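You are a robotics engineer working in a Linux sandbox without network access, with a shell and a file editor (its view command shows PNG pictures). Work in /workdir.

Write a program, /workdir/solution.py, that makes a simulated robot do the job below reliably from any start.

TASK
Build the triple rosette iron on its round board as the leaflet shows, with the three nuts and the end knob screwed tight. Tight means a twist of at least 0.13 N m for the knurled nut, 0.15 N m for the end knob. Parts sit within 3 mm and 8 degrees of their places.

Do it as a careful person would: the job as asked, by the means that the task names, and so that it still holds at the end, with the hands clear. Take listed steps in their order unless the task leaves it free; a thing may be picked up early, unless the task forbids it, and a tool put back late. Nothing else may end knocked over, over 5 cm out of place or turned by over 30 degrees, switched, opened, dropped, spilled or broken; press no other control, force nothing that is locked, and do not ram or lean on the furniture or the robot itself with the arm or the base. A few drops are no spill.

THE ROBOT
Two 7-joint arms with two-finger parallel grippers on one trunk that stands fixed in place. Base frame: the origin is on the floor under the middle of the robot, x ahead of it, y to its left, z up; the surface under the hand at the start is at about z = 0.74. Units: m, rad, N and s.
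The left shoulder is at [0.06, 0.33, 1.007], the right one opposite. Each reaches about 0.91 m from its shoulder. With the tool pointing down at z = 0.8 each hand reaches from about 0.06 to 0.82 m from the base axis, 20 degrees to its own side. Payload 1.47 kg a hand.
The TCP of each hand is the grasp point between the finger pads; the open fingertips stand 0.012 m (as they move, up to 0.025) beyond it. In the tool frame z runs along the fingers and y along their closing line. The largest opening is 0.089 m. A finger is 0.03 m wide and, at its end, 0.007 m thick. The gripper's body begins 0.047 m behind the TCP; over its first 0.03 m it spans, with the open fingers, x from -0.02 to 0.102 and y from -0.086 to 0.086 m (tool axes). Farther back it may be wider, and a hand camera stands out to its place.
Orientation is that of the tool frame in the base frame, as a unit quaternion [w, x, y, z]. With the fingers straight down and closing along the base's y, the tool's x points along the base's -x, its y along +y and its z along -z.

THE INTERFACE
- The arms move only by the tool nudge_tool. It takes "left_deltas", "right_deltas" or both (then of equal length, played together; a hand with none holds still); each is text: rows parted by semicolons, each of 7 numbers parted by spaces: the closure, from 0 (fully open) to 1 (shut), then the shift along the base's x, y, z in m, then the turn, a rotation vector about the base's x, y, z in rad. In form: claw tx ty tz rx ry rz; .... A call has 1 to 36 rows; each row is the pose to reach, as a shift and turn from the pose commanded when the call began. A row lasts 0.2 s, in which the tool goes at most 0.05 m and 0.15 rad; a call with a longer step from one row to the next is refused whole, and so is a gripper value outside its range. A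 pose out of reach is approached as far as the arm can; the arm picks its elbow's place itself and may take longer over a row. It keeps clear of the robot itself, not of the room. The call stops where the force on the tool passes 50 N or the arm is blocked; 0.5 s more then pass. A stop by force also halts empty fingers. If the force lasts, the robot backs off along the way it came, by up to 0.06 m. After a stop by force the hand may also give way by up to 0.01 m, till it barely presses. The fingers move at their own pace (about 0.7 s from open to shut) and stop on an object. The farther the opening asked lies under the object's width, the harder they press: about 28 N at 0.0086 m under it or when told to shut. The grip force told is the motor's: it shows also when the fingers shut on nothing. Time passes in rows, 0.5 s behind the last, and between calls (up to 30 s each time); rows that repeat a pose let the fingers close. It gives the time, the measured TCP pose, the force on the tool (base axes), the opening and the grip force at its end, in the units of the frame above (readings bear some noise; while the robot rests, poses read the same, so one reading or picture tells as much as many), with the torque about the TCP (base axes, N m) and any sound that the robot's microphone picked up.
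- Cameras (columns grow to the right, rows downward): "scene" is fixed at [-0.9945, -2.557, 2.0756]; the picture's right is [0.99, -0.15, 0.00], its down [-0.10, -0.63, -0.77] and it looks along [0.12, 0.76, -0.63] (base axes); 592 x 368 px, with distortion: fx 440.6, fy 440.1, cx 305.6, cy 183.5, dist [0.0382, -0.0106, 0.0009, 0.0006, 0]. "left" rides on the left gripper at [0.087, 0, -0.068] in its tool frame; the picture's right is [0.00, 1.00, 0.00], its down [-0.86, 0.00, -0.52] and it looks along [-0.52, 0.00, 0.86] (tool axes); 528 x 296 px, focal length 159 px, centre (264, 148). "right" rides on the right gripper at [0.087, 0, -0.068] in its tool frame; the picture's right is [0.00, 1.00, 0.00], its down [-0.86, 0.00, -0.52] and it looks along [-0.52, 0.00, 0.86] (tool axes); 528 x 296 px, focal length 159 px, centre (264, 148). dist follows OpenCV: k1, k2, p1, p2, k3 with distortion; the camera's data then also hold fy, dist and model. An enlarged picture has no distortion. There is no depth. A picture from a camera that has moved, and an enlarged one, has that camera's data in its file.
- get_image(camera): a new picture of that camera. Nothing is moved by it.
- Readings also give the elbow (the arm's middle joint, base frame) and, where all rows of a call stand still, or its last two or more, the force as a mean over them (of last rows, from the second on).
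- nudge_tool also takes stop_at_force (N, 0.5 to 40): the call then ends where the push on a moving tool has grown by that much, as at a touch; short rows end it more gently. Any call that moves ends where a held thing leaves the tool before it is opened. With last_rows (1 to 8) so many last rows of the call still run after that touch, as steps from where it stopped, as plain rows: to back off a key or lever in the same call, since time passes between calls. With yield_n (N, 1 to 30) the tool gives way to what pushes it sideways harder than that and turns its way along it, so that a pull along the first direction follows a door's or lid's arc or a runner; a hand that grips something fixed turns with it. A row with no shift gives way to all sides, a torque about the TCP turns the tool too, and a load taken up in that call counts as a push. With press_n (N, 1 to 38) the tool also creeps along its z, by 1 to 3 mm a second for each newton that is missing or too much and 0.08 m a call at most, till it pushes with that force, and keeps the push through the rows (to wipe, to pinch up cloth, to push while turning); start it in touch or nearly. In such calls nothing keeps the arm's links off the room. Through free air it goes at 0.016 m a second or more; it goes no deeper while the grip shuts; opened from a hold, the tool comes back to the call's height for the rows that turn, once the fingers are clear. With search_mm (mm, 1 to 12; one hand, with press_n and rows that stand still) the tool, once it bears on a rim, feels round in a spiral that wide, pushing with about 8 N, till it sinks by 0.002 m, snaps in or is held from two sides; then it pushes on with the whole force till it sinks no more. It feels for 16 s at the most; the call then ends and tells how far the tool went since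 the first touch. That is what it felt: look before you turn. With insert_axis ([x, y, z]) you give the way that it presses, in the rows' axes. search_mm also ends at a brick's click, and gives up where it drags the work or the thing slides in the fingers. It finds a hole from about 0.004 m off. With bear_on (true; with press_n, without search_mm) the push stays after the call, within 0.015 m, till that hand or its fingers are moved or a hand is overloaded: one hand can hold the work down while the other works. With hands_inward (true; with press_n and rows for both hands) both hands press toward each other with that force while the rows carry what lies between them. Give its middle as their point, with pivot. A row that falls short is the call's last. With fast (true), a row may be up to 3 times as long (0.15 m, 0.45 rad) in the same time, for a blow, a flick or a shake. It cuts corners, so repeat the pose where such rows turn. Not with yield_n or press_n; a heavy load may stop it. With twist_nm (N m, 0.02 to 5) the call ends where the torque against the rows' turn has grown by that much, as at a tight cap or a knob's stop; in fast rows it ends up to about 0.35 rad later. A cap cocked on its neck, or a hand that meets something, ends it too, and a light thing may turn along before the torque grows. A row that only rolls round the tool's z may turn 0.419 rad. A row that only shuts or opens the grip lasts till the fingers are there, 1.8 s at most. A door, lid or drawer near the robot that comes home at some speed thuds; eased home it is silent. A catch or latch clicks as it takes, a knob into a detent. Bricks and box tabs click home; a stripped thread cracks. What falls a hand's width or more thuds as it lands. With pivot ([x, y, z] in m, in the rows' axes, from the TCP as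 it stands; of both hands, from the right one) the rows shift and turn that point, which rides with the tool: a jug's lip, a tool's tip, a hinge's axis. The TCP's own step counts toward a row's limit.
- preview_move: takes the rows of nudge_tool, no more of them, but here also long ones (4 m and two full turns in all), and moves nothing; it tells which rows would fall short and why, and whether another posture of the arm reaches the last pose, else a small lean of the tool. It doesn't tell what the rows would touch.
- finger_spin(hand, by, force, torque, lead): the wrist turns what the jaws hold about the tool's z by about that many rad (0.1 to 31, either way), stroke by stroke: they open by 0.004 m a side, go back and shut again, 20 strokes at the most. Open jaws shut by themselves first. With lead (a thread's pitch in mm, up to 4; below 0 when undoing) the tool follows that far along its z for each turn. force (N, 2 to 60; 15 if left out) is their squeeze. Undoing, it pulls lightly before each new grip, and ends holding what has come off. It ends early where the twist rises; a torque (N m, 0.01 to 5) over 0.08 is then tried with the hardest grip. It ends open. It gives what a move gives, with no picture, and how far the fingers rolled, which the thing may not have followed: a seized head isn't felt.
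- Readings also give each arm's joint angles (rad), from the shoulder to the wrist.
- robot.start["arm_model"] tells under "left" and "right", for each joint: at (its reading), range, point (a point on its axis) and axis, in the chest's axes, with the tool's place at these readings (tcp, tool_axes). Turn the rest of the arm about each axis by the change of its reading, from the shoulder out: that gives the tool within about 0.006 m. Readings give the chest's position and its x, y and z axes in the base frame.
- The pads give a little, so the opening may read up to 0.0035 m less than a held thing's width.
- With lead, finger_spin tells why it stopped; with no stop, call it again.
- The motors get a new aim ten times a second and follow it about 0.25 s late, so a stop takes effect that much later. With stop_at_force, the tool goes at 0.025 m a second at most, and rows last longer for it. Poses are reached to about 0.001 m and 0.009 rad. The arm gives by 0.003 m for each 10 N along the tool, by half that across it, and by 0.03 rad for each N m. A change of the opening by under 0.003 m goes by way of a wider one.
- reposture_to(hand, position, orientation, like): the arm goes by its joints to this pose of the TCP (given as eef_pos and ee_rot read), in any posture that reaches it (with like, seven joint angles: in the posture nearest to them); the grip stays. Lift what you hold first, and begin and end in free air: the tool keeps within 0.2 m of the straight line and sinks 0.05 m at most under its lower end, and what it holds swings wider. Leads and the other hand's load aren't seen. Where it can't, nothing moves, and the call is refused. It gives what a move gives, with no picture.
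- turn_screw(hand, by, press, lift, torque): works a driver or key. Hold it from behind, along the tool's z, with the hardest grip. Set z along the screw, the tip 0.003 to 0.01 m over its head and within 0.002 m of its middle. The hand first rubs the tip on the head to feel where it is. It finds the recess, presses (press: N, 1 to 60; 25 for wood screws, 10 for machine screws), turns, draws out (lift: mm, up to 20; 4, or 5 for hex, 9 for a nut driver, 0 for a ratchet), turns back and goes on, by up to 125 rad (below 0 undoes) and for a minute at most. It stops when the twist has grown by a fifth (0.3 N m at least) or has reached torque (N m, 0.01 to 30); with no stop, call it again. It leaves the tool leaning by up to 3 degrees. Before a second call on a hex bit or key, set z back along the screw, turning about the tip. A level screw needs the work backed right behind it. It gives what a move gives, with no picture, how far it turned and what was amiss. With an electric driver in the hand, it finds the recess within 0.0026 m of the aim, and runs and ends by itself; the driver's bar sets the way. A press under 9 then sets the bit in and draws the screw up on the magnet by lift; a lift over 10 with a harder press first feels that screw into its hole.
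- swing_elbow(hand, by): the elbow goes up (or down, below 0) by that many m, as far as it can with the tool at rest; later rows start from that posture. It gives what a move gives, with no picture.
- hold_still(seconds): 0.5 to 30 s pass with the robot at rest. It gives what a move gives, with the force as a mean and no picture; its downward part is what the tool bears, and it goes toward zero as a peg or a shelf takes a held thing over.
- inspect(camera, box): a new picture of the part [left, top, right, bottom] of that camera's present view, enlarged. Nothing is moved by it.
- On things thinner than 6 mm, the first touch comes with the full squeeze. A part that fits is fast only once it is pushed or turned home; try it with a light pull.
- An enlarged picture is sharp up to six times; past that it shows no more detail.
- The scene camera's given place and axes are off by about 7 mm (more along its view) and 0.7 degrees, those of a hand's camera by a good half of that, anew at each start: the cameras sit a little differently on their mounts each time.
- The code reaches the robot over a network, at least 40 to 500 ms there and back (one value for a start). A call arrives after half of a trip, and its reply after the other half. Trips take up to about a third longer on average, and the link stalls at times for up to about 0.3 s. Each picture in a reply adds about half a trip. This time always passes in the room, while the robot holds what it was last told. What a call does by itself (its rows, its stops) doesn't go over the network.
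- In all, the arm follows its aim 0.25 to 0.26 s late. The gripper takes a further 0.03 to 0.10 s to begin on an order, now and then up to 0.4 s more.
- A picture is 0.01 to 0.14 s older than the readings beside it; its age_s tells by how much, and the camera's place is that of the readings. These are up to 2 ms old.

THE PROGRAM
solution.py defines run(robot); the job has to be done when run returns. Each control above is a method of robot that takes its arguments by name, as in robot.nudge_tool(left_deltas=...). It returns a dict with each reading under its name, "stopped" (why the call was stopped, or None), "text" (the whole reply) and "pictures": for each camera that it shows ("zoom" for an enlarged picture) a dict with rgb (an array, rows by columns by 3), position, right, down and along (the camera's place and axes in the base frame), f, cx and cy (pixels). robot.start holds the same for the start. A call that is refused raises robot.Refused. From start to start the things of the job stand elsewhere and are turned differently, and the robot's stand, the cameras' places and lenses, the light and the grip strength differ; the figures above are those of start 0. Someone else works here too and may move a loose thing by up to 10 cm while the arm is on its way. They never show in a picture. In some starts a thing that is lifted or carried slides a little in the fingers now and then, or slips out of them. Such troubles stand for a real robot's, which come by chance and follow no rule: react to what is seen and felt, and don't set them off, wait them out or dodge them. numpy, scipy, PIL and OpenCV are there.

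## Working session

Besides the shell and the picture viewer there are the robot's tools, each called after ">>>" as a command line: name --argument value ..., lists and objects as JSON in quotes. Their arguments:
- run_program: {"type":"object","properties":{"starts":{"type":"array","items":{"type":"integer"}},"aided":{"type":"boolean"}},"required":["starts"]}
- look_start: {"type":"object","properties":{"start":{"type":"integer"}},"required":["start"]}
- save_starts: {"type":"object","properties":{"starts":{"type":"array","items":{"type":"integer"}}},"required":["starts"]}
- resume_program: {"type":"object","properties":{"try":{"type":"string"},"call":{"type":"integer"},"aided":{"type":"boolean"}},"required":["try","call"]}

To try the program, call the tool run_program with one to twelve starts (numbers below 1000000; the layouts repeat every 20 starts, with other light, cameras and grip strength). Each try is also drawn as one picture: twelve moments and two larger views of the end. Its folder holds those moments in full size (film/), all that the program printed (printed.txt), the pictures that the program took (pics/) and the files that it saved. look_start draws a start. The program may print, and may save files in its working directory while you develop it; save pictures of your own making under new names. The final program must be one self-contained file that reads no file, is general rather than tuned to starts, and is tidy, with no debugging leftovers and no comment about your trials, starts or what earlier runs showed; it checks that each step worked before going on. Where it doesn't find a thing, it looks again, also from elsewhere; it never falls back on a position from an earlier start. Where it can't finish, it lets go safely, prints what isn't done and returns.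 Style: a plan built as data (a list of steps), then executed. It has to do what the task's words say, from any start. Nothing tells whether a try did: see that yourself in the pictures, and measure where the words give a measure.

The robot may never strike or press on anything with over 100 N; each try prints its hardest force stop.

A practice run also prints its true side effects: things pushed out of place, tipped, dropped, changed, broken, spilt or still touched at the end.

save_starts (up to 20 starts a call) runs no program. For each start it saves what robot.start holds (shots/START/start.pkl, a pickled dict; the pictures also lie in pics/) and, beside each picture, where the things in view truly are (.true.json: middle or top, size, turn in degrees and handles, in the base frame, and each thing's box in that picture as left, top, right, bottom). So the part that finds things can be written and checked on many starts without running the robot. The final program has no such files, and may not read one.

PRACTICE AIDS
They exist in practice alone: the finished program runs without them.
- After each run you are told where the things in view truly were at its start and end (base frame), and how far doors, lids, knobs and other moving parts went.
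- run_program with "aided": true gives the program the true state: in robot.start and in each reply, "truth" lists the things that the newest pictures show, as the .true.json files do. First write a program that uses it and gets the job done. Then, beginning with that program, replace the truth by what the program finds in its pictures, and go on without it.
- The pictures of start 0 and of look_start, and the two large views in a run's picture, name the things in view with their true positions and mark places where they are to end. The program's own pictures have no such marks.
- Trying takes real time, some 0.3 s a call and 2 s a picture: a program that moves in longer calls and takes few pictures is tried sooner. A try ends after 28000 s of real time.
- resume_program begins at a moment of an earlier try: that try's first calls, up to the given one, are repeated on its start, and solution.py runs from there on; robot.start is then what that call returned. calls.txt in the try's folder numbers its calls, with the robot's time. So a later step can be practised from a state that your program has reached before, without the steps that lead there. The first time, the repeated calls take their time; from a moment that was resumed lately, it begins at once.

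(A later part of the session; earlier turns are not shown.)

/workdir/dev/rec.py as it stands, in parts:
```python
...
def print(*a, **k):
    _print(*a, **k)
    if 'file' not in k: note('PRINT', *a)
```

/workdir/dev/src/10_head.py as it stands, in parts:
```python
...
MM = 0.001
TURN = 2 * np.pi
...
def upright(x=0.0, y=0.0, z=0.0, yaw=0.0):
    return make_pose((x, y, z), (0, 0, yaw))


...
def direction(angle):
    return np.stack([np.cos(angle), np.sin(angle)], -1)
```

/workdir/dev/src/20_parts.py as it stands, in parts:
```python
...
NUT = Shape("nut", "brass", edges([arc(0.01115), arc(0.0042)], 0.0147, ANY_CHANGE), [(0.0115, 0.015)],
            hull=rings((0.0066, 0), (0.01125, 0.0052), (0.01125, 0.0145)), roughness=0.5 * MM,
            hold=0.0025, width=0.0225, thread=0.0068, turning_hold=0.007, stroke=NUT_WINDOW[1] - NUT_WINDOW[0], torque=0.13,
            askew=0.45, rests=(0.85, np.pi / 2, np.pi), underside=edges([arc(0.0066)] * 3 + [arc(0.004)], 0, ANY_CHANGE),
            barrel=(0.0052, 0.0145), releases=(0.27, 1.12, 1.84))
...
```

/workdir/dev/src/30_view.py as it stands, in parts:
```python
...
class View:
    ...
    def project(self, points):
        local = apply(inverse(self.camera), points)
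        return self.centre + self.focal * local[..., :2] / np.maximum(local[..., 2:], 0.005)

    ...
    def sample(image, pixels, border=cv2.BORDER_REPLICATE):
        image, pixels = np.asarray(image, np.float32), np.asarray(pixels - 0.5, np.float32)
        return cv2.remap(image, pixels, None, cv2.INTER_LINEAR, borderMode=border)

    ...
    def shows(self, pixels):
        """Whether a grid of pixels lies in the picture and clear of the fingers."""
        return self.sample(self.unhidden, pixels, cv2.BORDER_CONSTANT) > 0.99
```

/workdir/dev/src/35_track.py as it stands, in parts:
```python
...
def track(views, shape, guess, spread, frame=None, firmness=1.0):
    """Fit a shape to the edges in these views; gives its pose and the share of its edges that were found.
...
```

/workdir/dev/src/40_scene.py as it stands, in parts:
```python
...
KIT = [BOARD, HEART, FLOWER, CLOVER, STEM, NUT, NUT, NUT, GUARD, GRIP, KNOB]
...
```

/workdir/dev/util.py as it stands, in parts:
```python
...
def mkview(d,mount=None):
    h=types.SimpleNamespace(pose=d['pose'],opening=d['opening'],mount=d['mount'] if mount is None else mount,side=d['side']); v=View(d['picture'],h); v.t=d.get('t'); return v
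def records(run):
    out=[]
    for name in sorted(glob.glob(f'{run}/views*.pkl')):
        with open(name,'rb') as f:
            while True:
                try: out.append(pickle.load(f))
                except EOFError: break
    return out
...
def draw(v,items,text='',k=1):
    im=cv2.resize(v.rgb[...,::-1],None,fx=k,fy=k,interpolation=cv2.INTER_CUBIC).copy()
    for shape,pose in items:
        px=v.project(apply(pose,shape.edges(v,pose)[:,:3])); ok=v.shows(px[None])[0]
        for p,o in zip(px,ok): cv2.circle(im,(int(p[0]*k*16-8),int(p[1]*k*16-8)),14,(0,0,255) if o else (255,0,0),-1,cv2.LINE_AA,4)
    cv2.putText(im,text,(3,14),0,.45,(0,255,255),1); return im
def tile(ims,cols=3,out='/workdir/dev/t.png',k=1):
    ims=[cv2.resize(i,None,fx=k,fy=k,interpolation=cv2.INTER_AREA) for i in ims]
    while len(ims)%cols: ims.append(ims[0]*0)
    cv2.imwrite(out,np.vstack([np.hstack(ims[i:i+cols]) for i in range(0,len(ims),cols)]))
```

```bash
cd /workdir/dev; awk -F'[][ ]' '$2>=545 && $2<=574' ../runs/037_start413/log.txt | cut -c1-200; cat > y1.py <<'E'
from util import *
run=sys.argv[1]; R=records('../runs/'+run); ims=[]
for i in map(int,sys.argv[2:]):
    r=R[i]; v=mkview(r); items=[]
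    if r['held']:
        shape=next(s for s in KIT if s.name==r['held']); items=[(shape,r['pose']@r['inside'])]
    ims.append(draw(v,items if not os.environ.get('N') else [],f"{i} {r['held']} {r['opening']:.4f}"))
tile(ims,3)
E
python y1.py 037_start413 153 154 155 156 157 158 160 164 168
```

```text
[545 1498s] held 151 0.9029 0.8966 [ 0.692  -0.1985 -0.445 ] [ 0.001  -0.0016  0.0006]
[550 1513s] stopped stopped in row 29 (right hand): the force on the tool changed by as much as was asked; the commanded pose now lies on the row's line, as far along as 
[550 1513s] insert [0.1016 0.6006 0.8264] [0.3, -0.4, 0.0]
[553 1516s] fitted 152 heat guard 0.7562 [-0.2503 -0.6271  0.7476] -0.0
[553 1516s] done: slide the heat guard down the rod
[553 1516s] grasp wooden grip right 3.1416 -0.0 0.0275
[556 1524s] measure 153 wooden grip 0.9679 [ 0.4261 -0.3013  0.7404] -0.0 0.3613
[558 1527s] measure 154 wooden grip 0.9602 [ 0.426  -0.3011  0.7404] -0.0 0.1869
[563 1538s] grip 0.0276 21.9 [ 0.2571 -0.0743 -0.1662]
[564 1538s] measure 155 wooden grip 1.0 [ 0.4261 -0.3013  0.7404] -0.0 0.1928
[567 1547s] board 156 0.4656 [ 0.5107 -0.0641  0.7404] 0.2559 [-0.2285  1.3991]
[568 1547s] held 157 0.2684 0.3955 [5.2096 0.7612 7.1167] [-0.0065  0.1655  0.0007]
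[574 1560s] stopped stopped in row 11 (right hand): the force on the tool changed by as much as was asked; the commanded pose now lies on the row's line, as far along as 
[574 1560s] insert [ 0.0297  0.4474 56.5725] [-0.2, 0.3, -0.3]
```

View /workdir/dev/t.png

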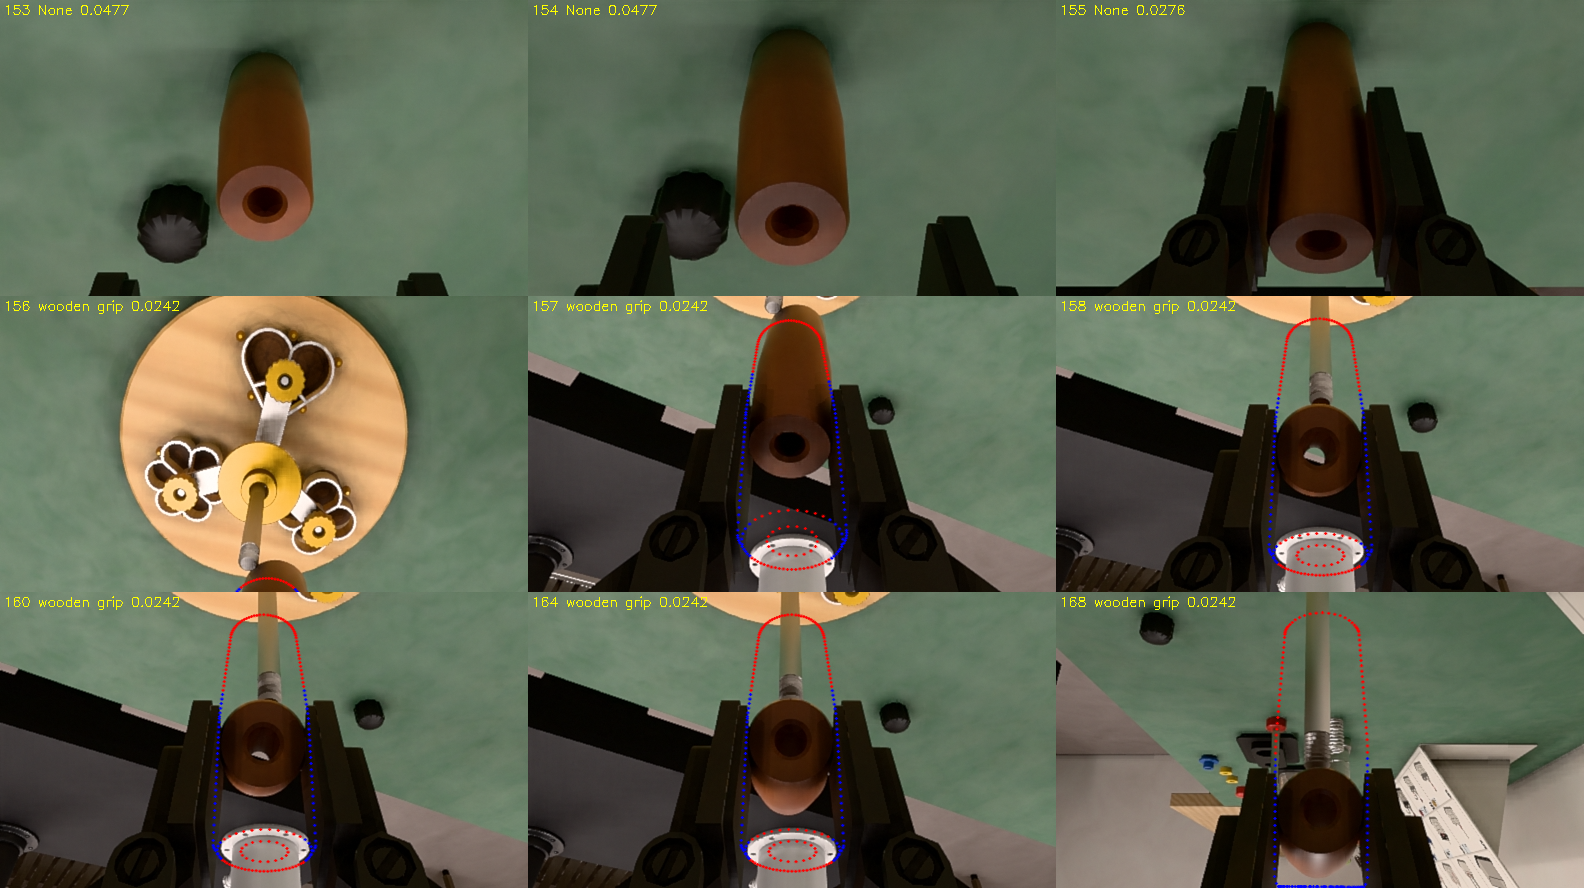

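```bash
cd /workdir/dev; cat > y2.py <<'E'
import re,glob,collections,numpy as np
D=collections.defaultdict(list)
for f in sorted(glob.glob('../runs/03[17]_*/log.txt')+glob.glob('../runs/035_*/log.txt')):
    name=None; first=False
    for l in open(f):
        m=re.match(r'\[(\d+) \d+s\] (.*)',l)
        if not m: continue
        r=m[2]
        if r.startswith('grasp'): name=r.split()[1]; 
        if r.startswith('board'): first=True
        if r.startswith('held'):
            w=re.findall(r'-?\d+\.?\d*(?:e-?\d+)?',r); q=max(float(w[1]),float(w[2]))
            D[name,first].append((round(q,2),f.split('/')[2][:3]+'_'+f.split('/')[2][-3:],int(w[0]),[round(float(x)) for x in w[3:6]])); first=False
for k,v in sorted(D.items()):
    v.sort(); print(k,len(v),'median',v[len(v)//2][0],v[:5])
    print('    slides',[(a[0],a[1],a[2],a[3]) for a in v if np.abs(a[3]).max()>3][:14])
E
python y2.py
```

```text
('clover', True) 30 median 0.93 [(0.84, '031_202', 42, [0, 0, -1]), (0.84, '037_422', 77, [0, 0, 0]), (0.86, '035_334', 42, [0, 0, 0]), (0.86, '037_417', 58, [0, 0, 0]), (0.87, '035_336', 51, [0, 0, 0])]
    slides []
('end', True) 27 median 0.98 [(0.88, '031_208', 130, [0, 0, 0]), (0.9, '037_416', 200, [0, 0, 1]), (0.94, '031_205', 129, [0, 0, 0]), (0.94, '037_413', 217, [0, 0, 0]), (0.95, '031_204', 125, [0, 0, 0])]
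    slides []
('flower', False) 1 median 1.0 [(1.0, '031_205', 37, [0, 0, 3])]
    slides []
('flower', True) 32 median 0.94 [(0.8, '037_417', 52, [0, 0, 0]), (0.81, '035_330', 36, [0, 0, -1]), (0.83, '037_418', 36, [0, 0, 0]), (0.84, '035_329', 44, [0, 0, 0]), (0.84, '037_414', 36, [0, 0, 0])]
    slides []
('heart', True) 32 median 0.85 [(0.77, '031_202', 30, [1, 0, -1]), (0.77, '037_417', 37, [0, 0, 0]), (0.78, '035_330', 30, [0, 0, 0]), (0.79, '031_205', 30, [0, 0, 6]), (0.8, '037_415', 39, [0, 0, 0])]
    slides [(0.79, '031_205', 30, [0, 0, 6])]
('heat', False) 11 median 0.89 [(0.78, '037_415', 130, [0, 0, 0]), (0.8, '037_415', 131, [0, 0, 0]), (0.8, '037_415', 133, [0, 0, 0]), (0.86, '037_415', 134, [-2, 0, 0]), (0.86, '037_415', 135, [0, 0, 0])]
    slides []
('heat', True) 29 median 0.94 [(0.84, '035_330', 140, [0, 0, 0]), (0.86, '031_204', 110, [0, 0, 0]), (0.9, '037_413', 151, [1, 0, 0]), (0.9, '037_414', 133, [1, 0, -1]), (0.9, '037_415', 128, [0, 0, 0])]
    slides []
('nut', False) 4 median 0.99 [(0.96, '035_333', 139, [0, 0, 0]), (0.99, '031_203', 87, [0, 0, 0]), (0.99, '035_334', 182, [0, 0, 0]), (0.99, '037_414', 87, [0, 0, 0])]
    slides []
('nut', True) 87 median 0.98 [(0.91, '035_334', 181, [0, 0, -1]), (0.92, '031_204', 54, [0, 0, 0]), (0.92, '037_419', 93, [0, 0, 0]), (0.93, '031_207', 54, [0, 0, 0]), (0.94, '031_205', 56, [0, 0, 0])]
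    slides []
('stem', False) 1 median 0.85 [(0.85, '031_205', 50, [0, 0, 4])]
    slides [(0.85, '031_205', 50, [0, 0, 4])]
('stem', True) 30 median 0.95 [(0.83, '035_329', 65, [0, 0, 0]), (0.83, '037_421', 57, [0, 0, 0]), (0.85, '031_205', 49, [1, 0, 0]), (0.87, '035_332', 57, [0, 0, -1]), (0.93, '031_202', 48, [0, 0, 0])]
    slides []
('wooden', False) 12 median 0.29 [(0.2, '037_413', 160, [-1, 0, 1]), (0.2, '037_413', 162, [-1, 0, 1]), (0.22, '037_413', 158, [-1, 0, 1]), (0.25, '037_413', 159, [-1, 0, 1]), (0.25, '037_413', 161, [-1, 0, 1])]
    slides [(0.32, '037_413', 171, [5, 0, -2]), (0.34, '037_413', 168, [-38, -1, 0]), (0.39, '037_413', 169, [-36, -1, 0]), (0.4, '037_413', 164, [19, 0, 0]), (0.44, '037_413', 167, [11, 0, -1])]
('wooden', True) 29 median 0.97 [(0.4, '037_413', 157, [5, 1, 7]), (0.41, '037_413', 166, [1, 0, 0]), (0.89, '035_330', 188, [0, 0, 0]), (0.9, '031_205', 123, [0, 0, 0]), (0.91, '035_336', 194, [0, 0, 0])]
    slides [(0.4, '037_413', 157, [5, 1, 7])]
```

```bash
cd /workdir/dev; python y1.py 037_start415 126 127 128 129 130 132; cp t.png t2.png
```

```text
(no output)
```

View /workdir/dev/t2.png

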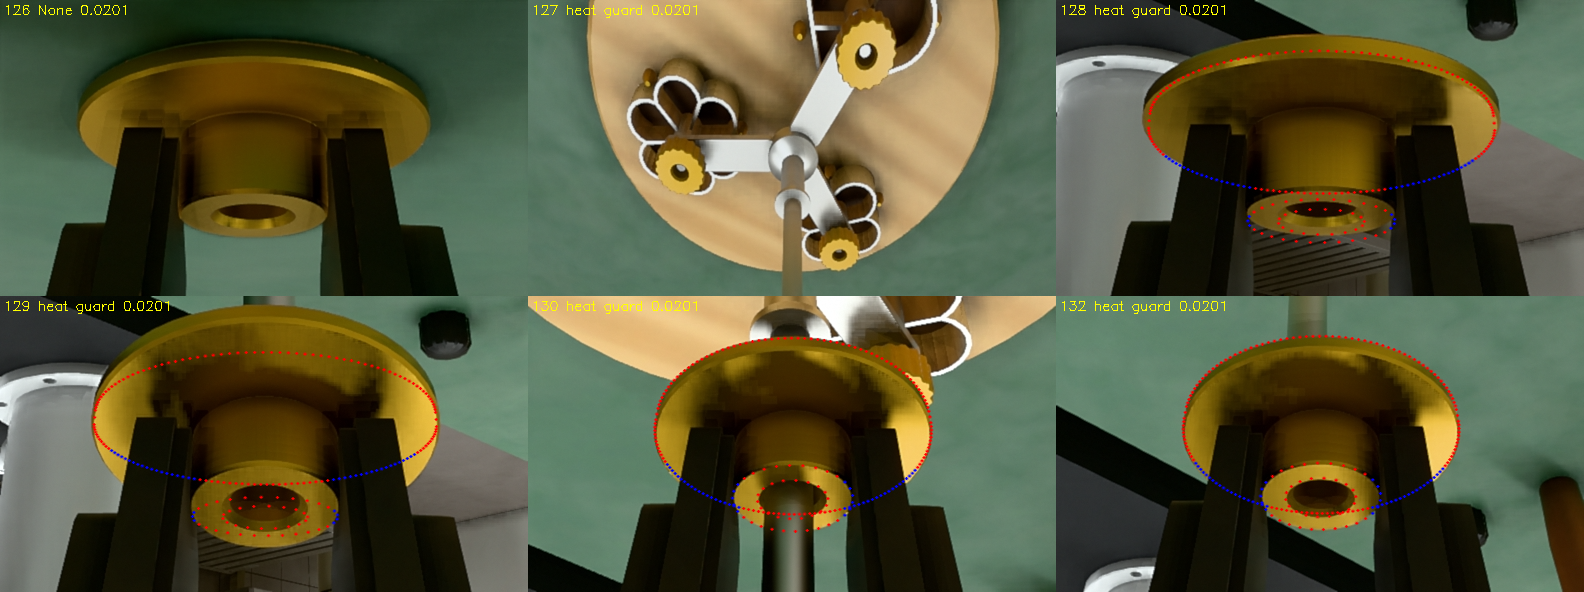

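```bash
cd /workdir/dev; awk -F'[][ ]' '$2>=333 && $2<=440' ../runs/037_start416/log.txt | cut -c1-170; N=1 python y1.py 037_start416 95 96 97 98 99 100 104 105 106 107 108 109
```

```text
[333 863s] fitted 91 flower mould 0.5917 [-1.0292 -0.1338  0.5397] -1.9611
[333 863s] done: screw a nut tight on the flower mould's stud
[333 863s] grasp nut left 1.8326 0.3 0.0225
[336 871s] measure 92 nut 0.9375 [ 0.304  -0.3568  0.7402] -0.0 0.697
[338 874s] measure 93 nut 0.9689 [ 0.3035 -0.3566  0.7402] -0.0 0.5373
[341 881s] grip 0.0227 24.4 [ 0.4857 -0.4493  0.6675]
[342 881s] measure 94 nut 0.967 [ 0.3036 -0.3565  0.7402] -0.0 0.1422
[342 881s] set aside nut [0.57   0.06   0.7402]
[343 885s] LOST nut [ 0.3383 -0.3041  0.784 ] 0.0133 stopped in row 7 (left hand): the held thing left the tool; the commanded pose is now the measured one
[343 885s] TROUBLE screw a nut tight on the clover mould's stud: the nut is not where it was
[353 912s] trace [ 0.3023 -0.3481  0.7522] 0.5686
[353 912s] locate 95 nut 0.9974 0.04 [ 0.3014 -0.3491  0.7399] [ 0.3023 -0.3481  0.7522]
[359 935s] locate 98 nut 0.0 3.14 [ 0.3011 -0.3488  0.7552] [ 0.3012 -0.3488  0.7468]
[359 935s] trace [ 0.4223 -0.2001  0.7602] 0.07
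[359 935s] locate 95 nut 0.3795 2.46 [ 0.4232 -0.2008  0.7602] [ 0.4223 -0.2001  0.7602]
[359 935s] trace [ 0.4503 -0.2161  0.7562] 0.0488
[359 935s] locate 95 nut 0.3474 2.54 [ 0.4471 -0.2177  0.7587] [ 0.4503 -0.2161  0.7562]
[359 935s] trace [ 0.4063 -0.1721  0.7562] 0.0474
[359 935s] locate 95 nut 0.3442 2.22 [ 0.413  -0.1891  0.7604] [ 0.4063 -0.1721  0.7562]
[359 935s] trace [ 0.3983 -0.1321  0.7682] 0.0424
[359 935s] locate 95 nut 0.4704 1.5 [ 0.411  -0.1369  0.7694] [ 0.3983 -0.1321  0.7682]
[365 969s] locate 101 nut 0.3326 1.04 [ 0.4155 -0.1353  0.7682] [ 0.4044 -0.1377  0.7698]
[365 969s] trace [ 0.4783 -0.1281  0.7842] 0.0407
[365 969s] locate 95 nut 0.6945 0.84 [ 0.4801 -0.13    0.7778] [ 0.4783 -0.1281  0.7842]
[371 992s] locate 104 nut 0.4036 1.75 [ 0.4779 -0.1159  0.7833] [ 0.476  -0.1272  0.7822]
[371 992s] found again 104 nut 1.7538 [ 0.4858 -0.1104  0.7697]
[371 992s] grasp nut right 2.1752 0.3 0.0175
[375 1016s] measure 107 nut 0.734 [ 0.4853 -0.1099  0.7697] 0.4725 0.7431
[377 1019s] measure 108 nut 0.6629 [ 0.4864 -0.1057  0.7697] 0.4934 4.3801
[381 1026s] stopped stopped in row 5 (right hand): the force on the tool changed by as much as was asked; the commanded pose now lies on the row's line, as far along as t
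[381 1026s] TROUBLE screw a nut tight on the clover mould's stud: the fingers met something beside the nut
[381 1026s] grasp nut right 2.326 0.85 0.0193
[385 1041s] measure 109 nut 0.638 [ 0.483  -0.1057  0.7697] 0.6165 3.3136
[387 1044s] measure 110 nut 0.6495 [ 0.4833 -0.1055  0.7697] 0.6285 0.3441
[391 1057s] grip 0.0261 28.1 [0.9933 0.5144 1.53  ]
[392 1059s] TROUBLE screw a nut tight on the clover mould's stud: the nut is not where it was
[401 1079s] trace [ 0.4033 -0.1295  0.7762] 0.0819
[401 1079s] locate 111 nut 0.2836 1.32 [ 0.397  -0.1338  0.7663] [ 0.4033 -0.1295  0.7762]
[401 1079s] trace [ 0.4073 -0.1615  0.7682] 0.0605
[401 1079s] locate 111 nut 0.2953 1.1 [ 0.4164 -0.1536  0.7616] [ 0.4073 -0.1615  0.7682]
[401 1079s] trace [ 0.5353 -0.0415  0.7722] 0.0564
[401 1079s] locate 111 nut 0.3364 1.5 [ 0.5371 -0.0368  0.7638] [ 0.5353 -0.0415  0.7722]
[401 1079s] trace [ 0.4033 -0.0975  0.7682] 0.0506
[401 1079s] locate 111 nut 0.2962 1.15 [ 0.3941 -0.1079  0.7551] [ 0.4033 -0.0975  0.7682]
[401 1079s] trace [ 0.4673 -0.0335  0.7682] 0.0495
[401 1079s] locate 111 nut 0.3404 1.52 [ 0.462  -0.0316  0.7613] [ 0.4673 -0.0335  0.7682]
[401 1079s] trace [ 0.5033 -0.0335  0.7722] 0.0466
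[401 1079s] locate 111 nut 0.2608 1.61 [ 0.502  -0.0281  0.7674] [ 0.5033 -0.0335  0.7722]
[424 1146s] trace [ 0.706  -0.034   0.7842] 0.2155
[424 1146s] locate 114 nut 0.3165 1.51 [ 0.7203 -0.0273  0.7658] [ 0.706  -0.034   0.7842]
[424 1146s] trace [ 0.306  -0.446   0.7522] 0.1688
[424 1146s] locate 114 nut 1.0 0.03 [ 0.3073 -0.4475  0.7415] [ 0.306  -0.446   0.7522]
[431 1170s] locate 128 nut 0.9635 0.04 [ 0.3076 -0.4479  0.7398] [ 0.3074 -0.4475  0.7468]
[431 1170s] found again 128 nut 0.0 [ 0.3073 -0.4478  0.7402]
[431 1170s] grasp nut right 1.232 0.3 0.0225
[434 1186s] measure 131 nut 0.8883 [ 0.3074 -0.4479  0.7402] 3.0646 0.1356
[436 1189s] measure 132 nut 0.9219 [ 0.3075 -0.4479  0.7402] 3.0646 0.0855
[439 1196s] grip 0.0227 23.9 [0.0325 0.4466 0.2675]
[440 1196s] measure 133 nut 0.9728 [ 0.3075 -0.4479  0.7402] 3.0646 0.0638
[440 1196s] set aside nut [0.51   0.06   0.7402]
```

View /workdir/dev/t.png

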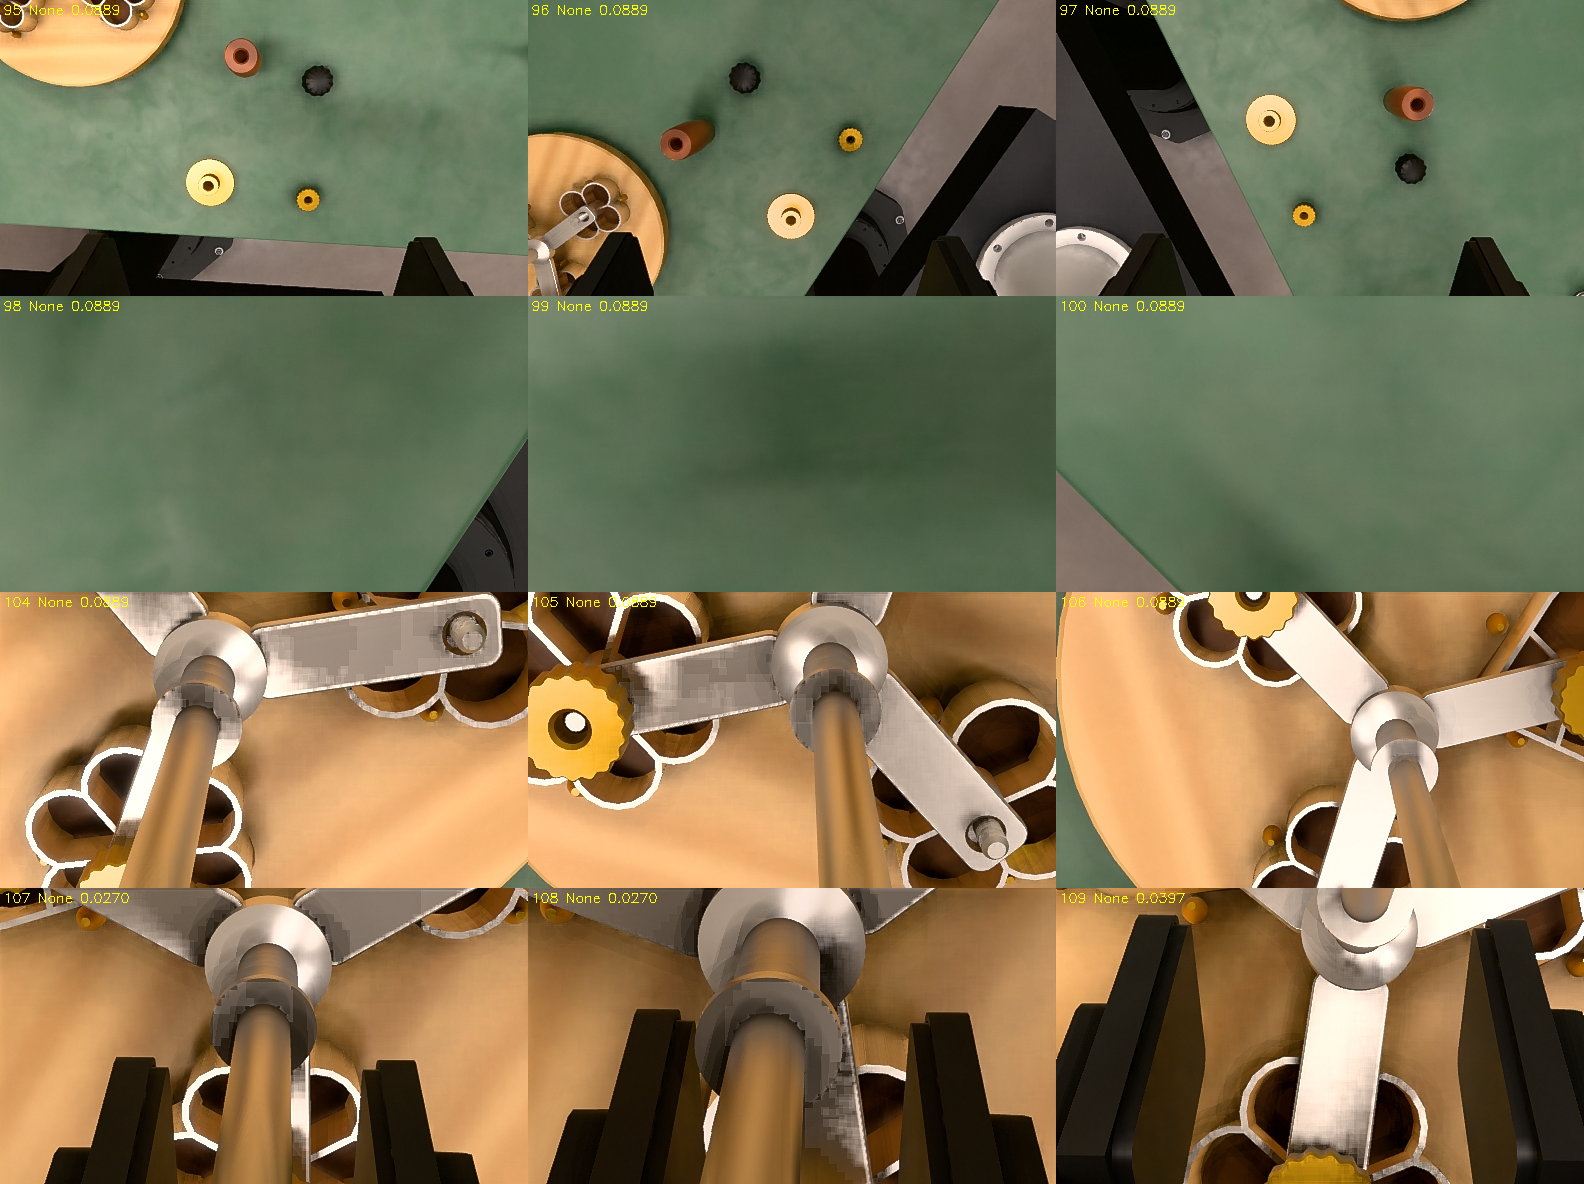

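```bash
cd /workdir/dev; cat > y3.py <<'E'
from util import *
R=records('../runs/037_start416')
for name,xy in (('flower',(0.462,-0.085)),('heart',(0.548,-0.119))):
  for i in (89,90,91,105,167,187,193,199,len(R)-1):
    v=mkview(R[i])
    try: p,q=track([v],NUT,upright(*xy,0.7882),(3*MM,3*MM,0,0,0,0))
    except Trouble: continue
    if q<0.5: continue
    a=np.linspace(0,TURN,720,endpoint=False); pts=np.column_stack([p[:2,3]+0.0109*direction(a),np.full(720,0.7882+0.0148)])
    px=v.project(pts)[None]; ok=v.shows(px)[0]; c=v.sample(v.channels,px)[0]; s=(c[:,1]-c[:,2]); s=(s-ndimage.gaussian_filter1d(s,20,mode='wrap'))*ok
    F=[np.sum(s*np.exp(1j*n*a)) for n in range(10,25)]; n=10+np.argmax(np.abs(F))
    print(name,i,'q%.2f'%q,n,'phase %.1f'%(np.degrees(np.angle(F[n-10]))/n),'amp %.0f'%abs(F[n-10]),ok.mean().round(2))
E
python y3.py
```

```text
flower 89 q0.91 18 phase -7.3 amp 5538 0.61
flower 90 q0.95 18 phase 1.2 amp 7614 1.0
flower 91 q0.90 18 phase 1.4 amp 6221 1.0
flower 105 q0.86 18 phase 1.8 amp 5363 0.73
flower 167 q0.93 18 phase 4.2 amp 3361 1.0
flower 193 q0.93 14 phase 3.9 amp 713 1.0
flower 199 q0.88 18 phase 3.6 amp 1115 1.0
flower 203 q0.87 15 phase 7.6 amp 503 1.0
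heart 167 q0.86 18 phase 7.4 amp 8409 1.0
heart 187 q0.97 18 phase 6.5 amp 2594 1.0
heart 193 q0.82 18 phase 6.6 amp 4070 1.0
heart 199 q0.86 18 phase 6.9 amp 3848 1.0
heart 203 q0.98 18 phase 6.7 amp 2114 1.0
```

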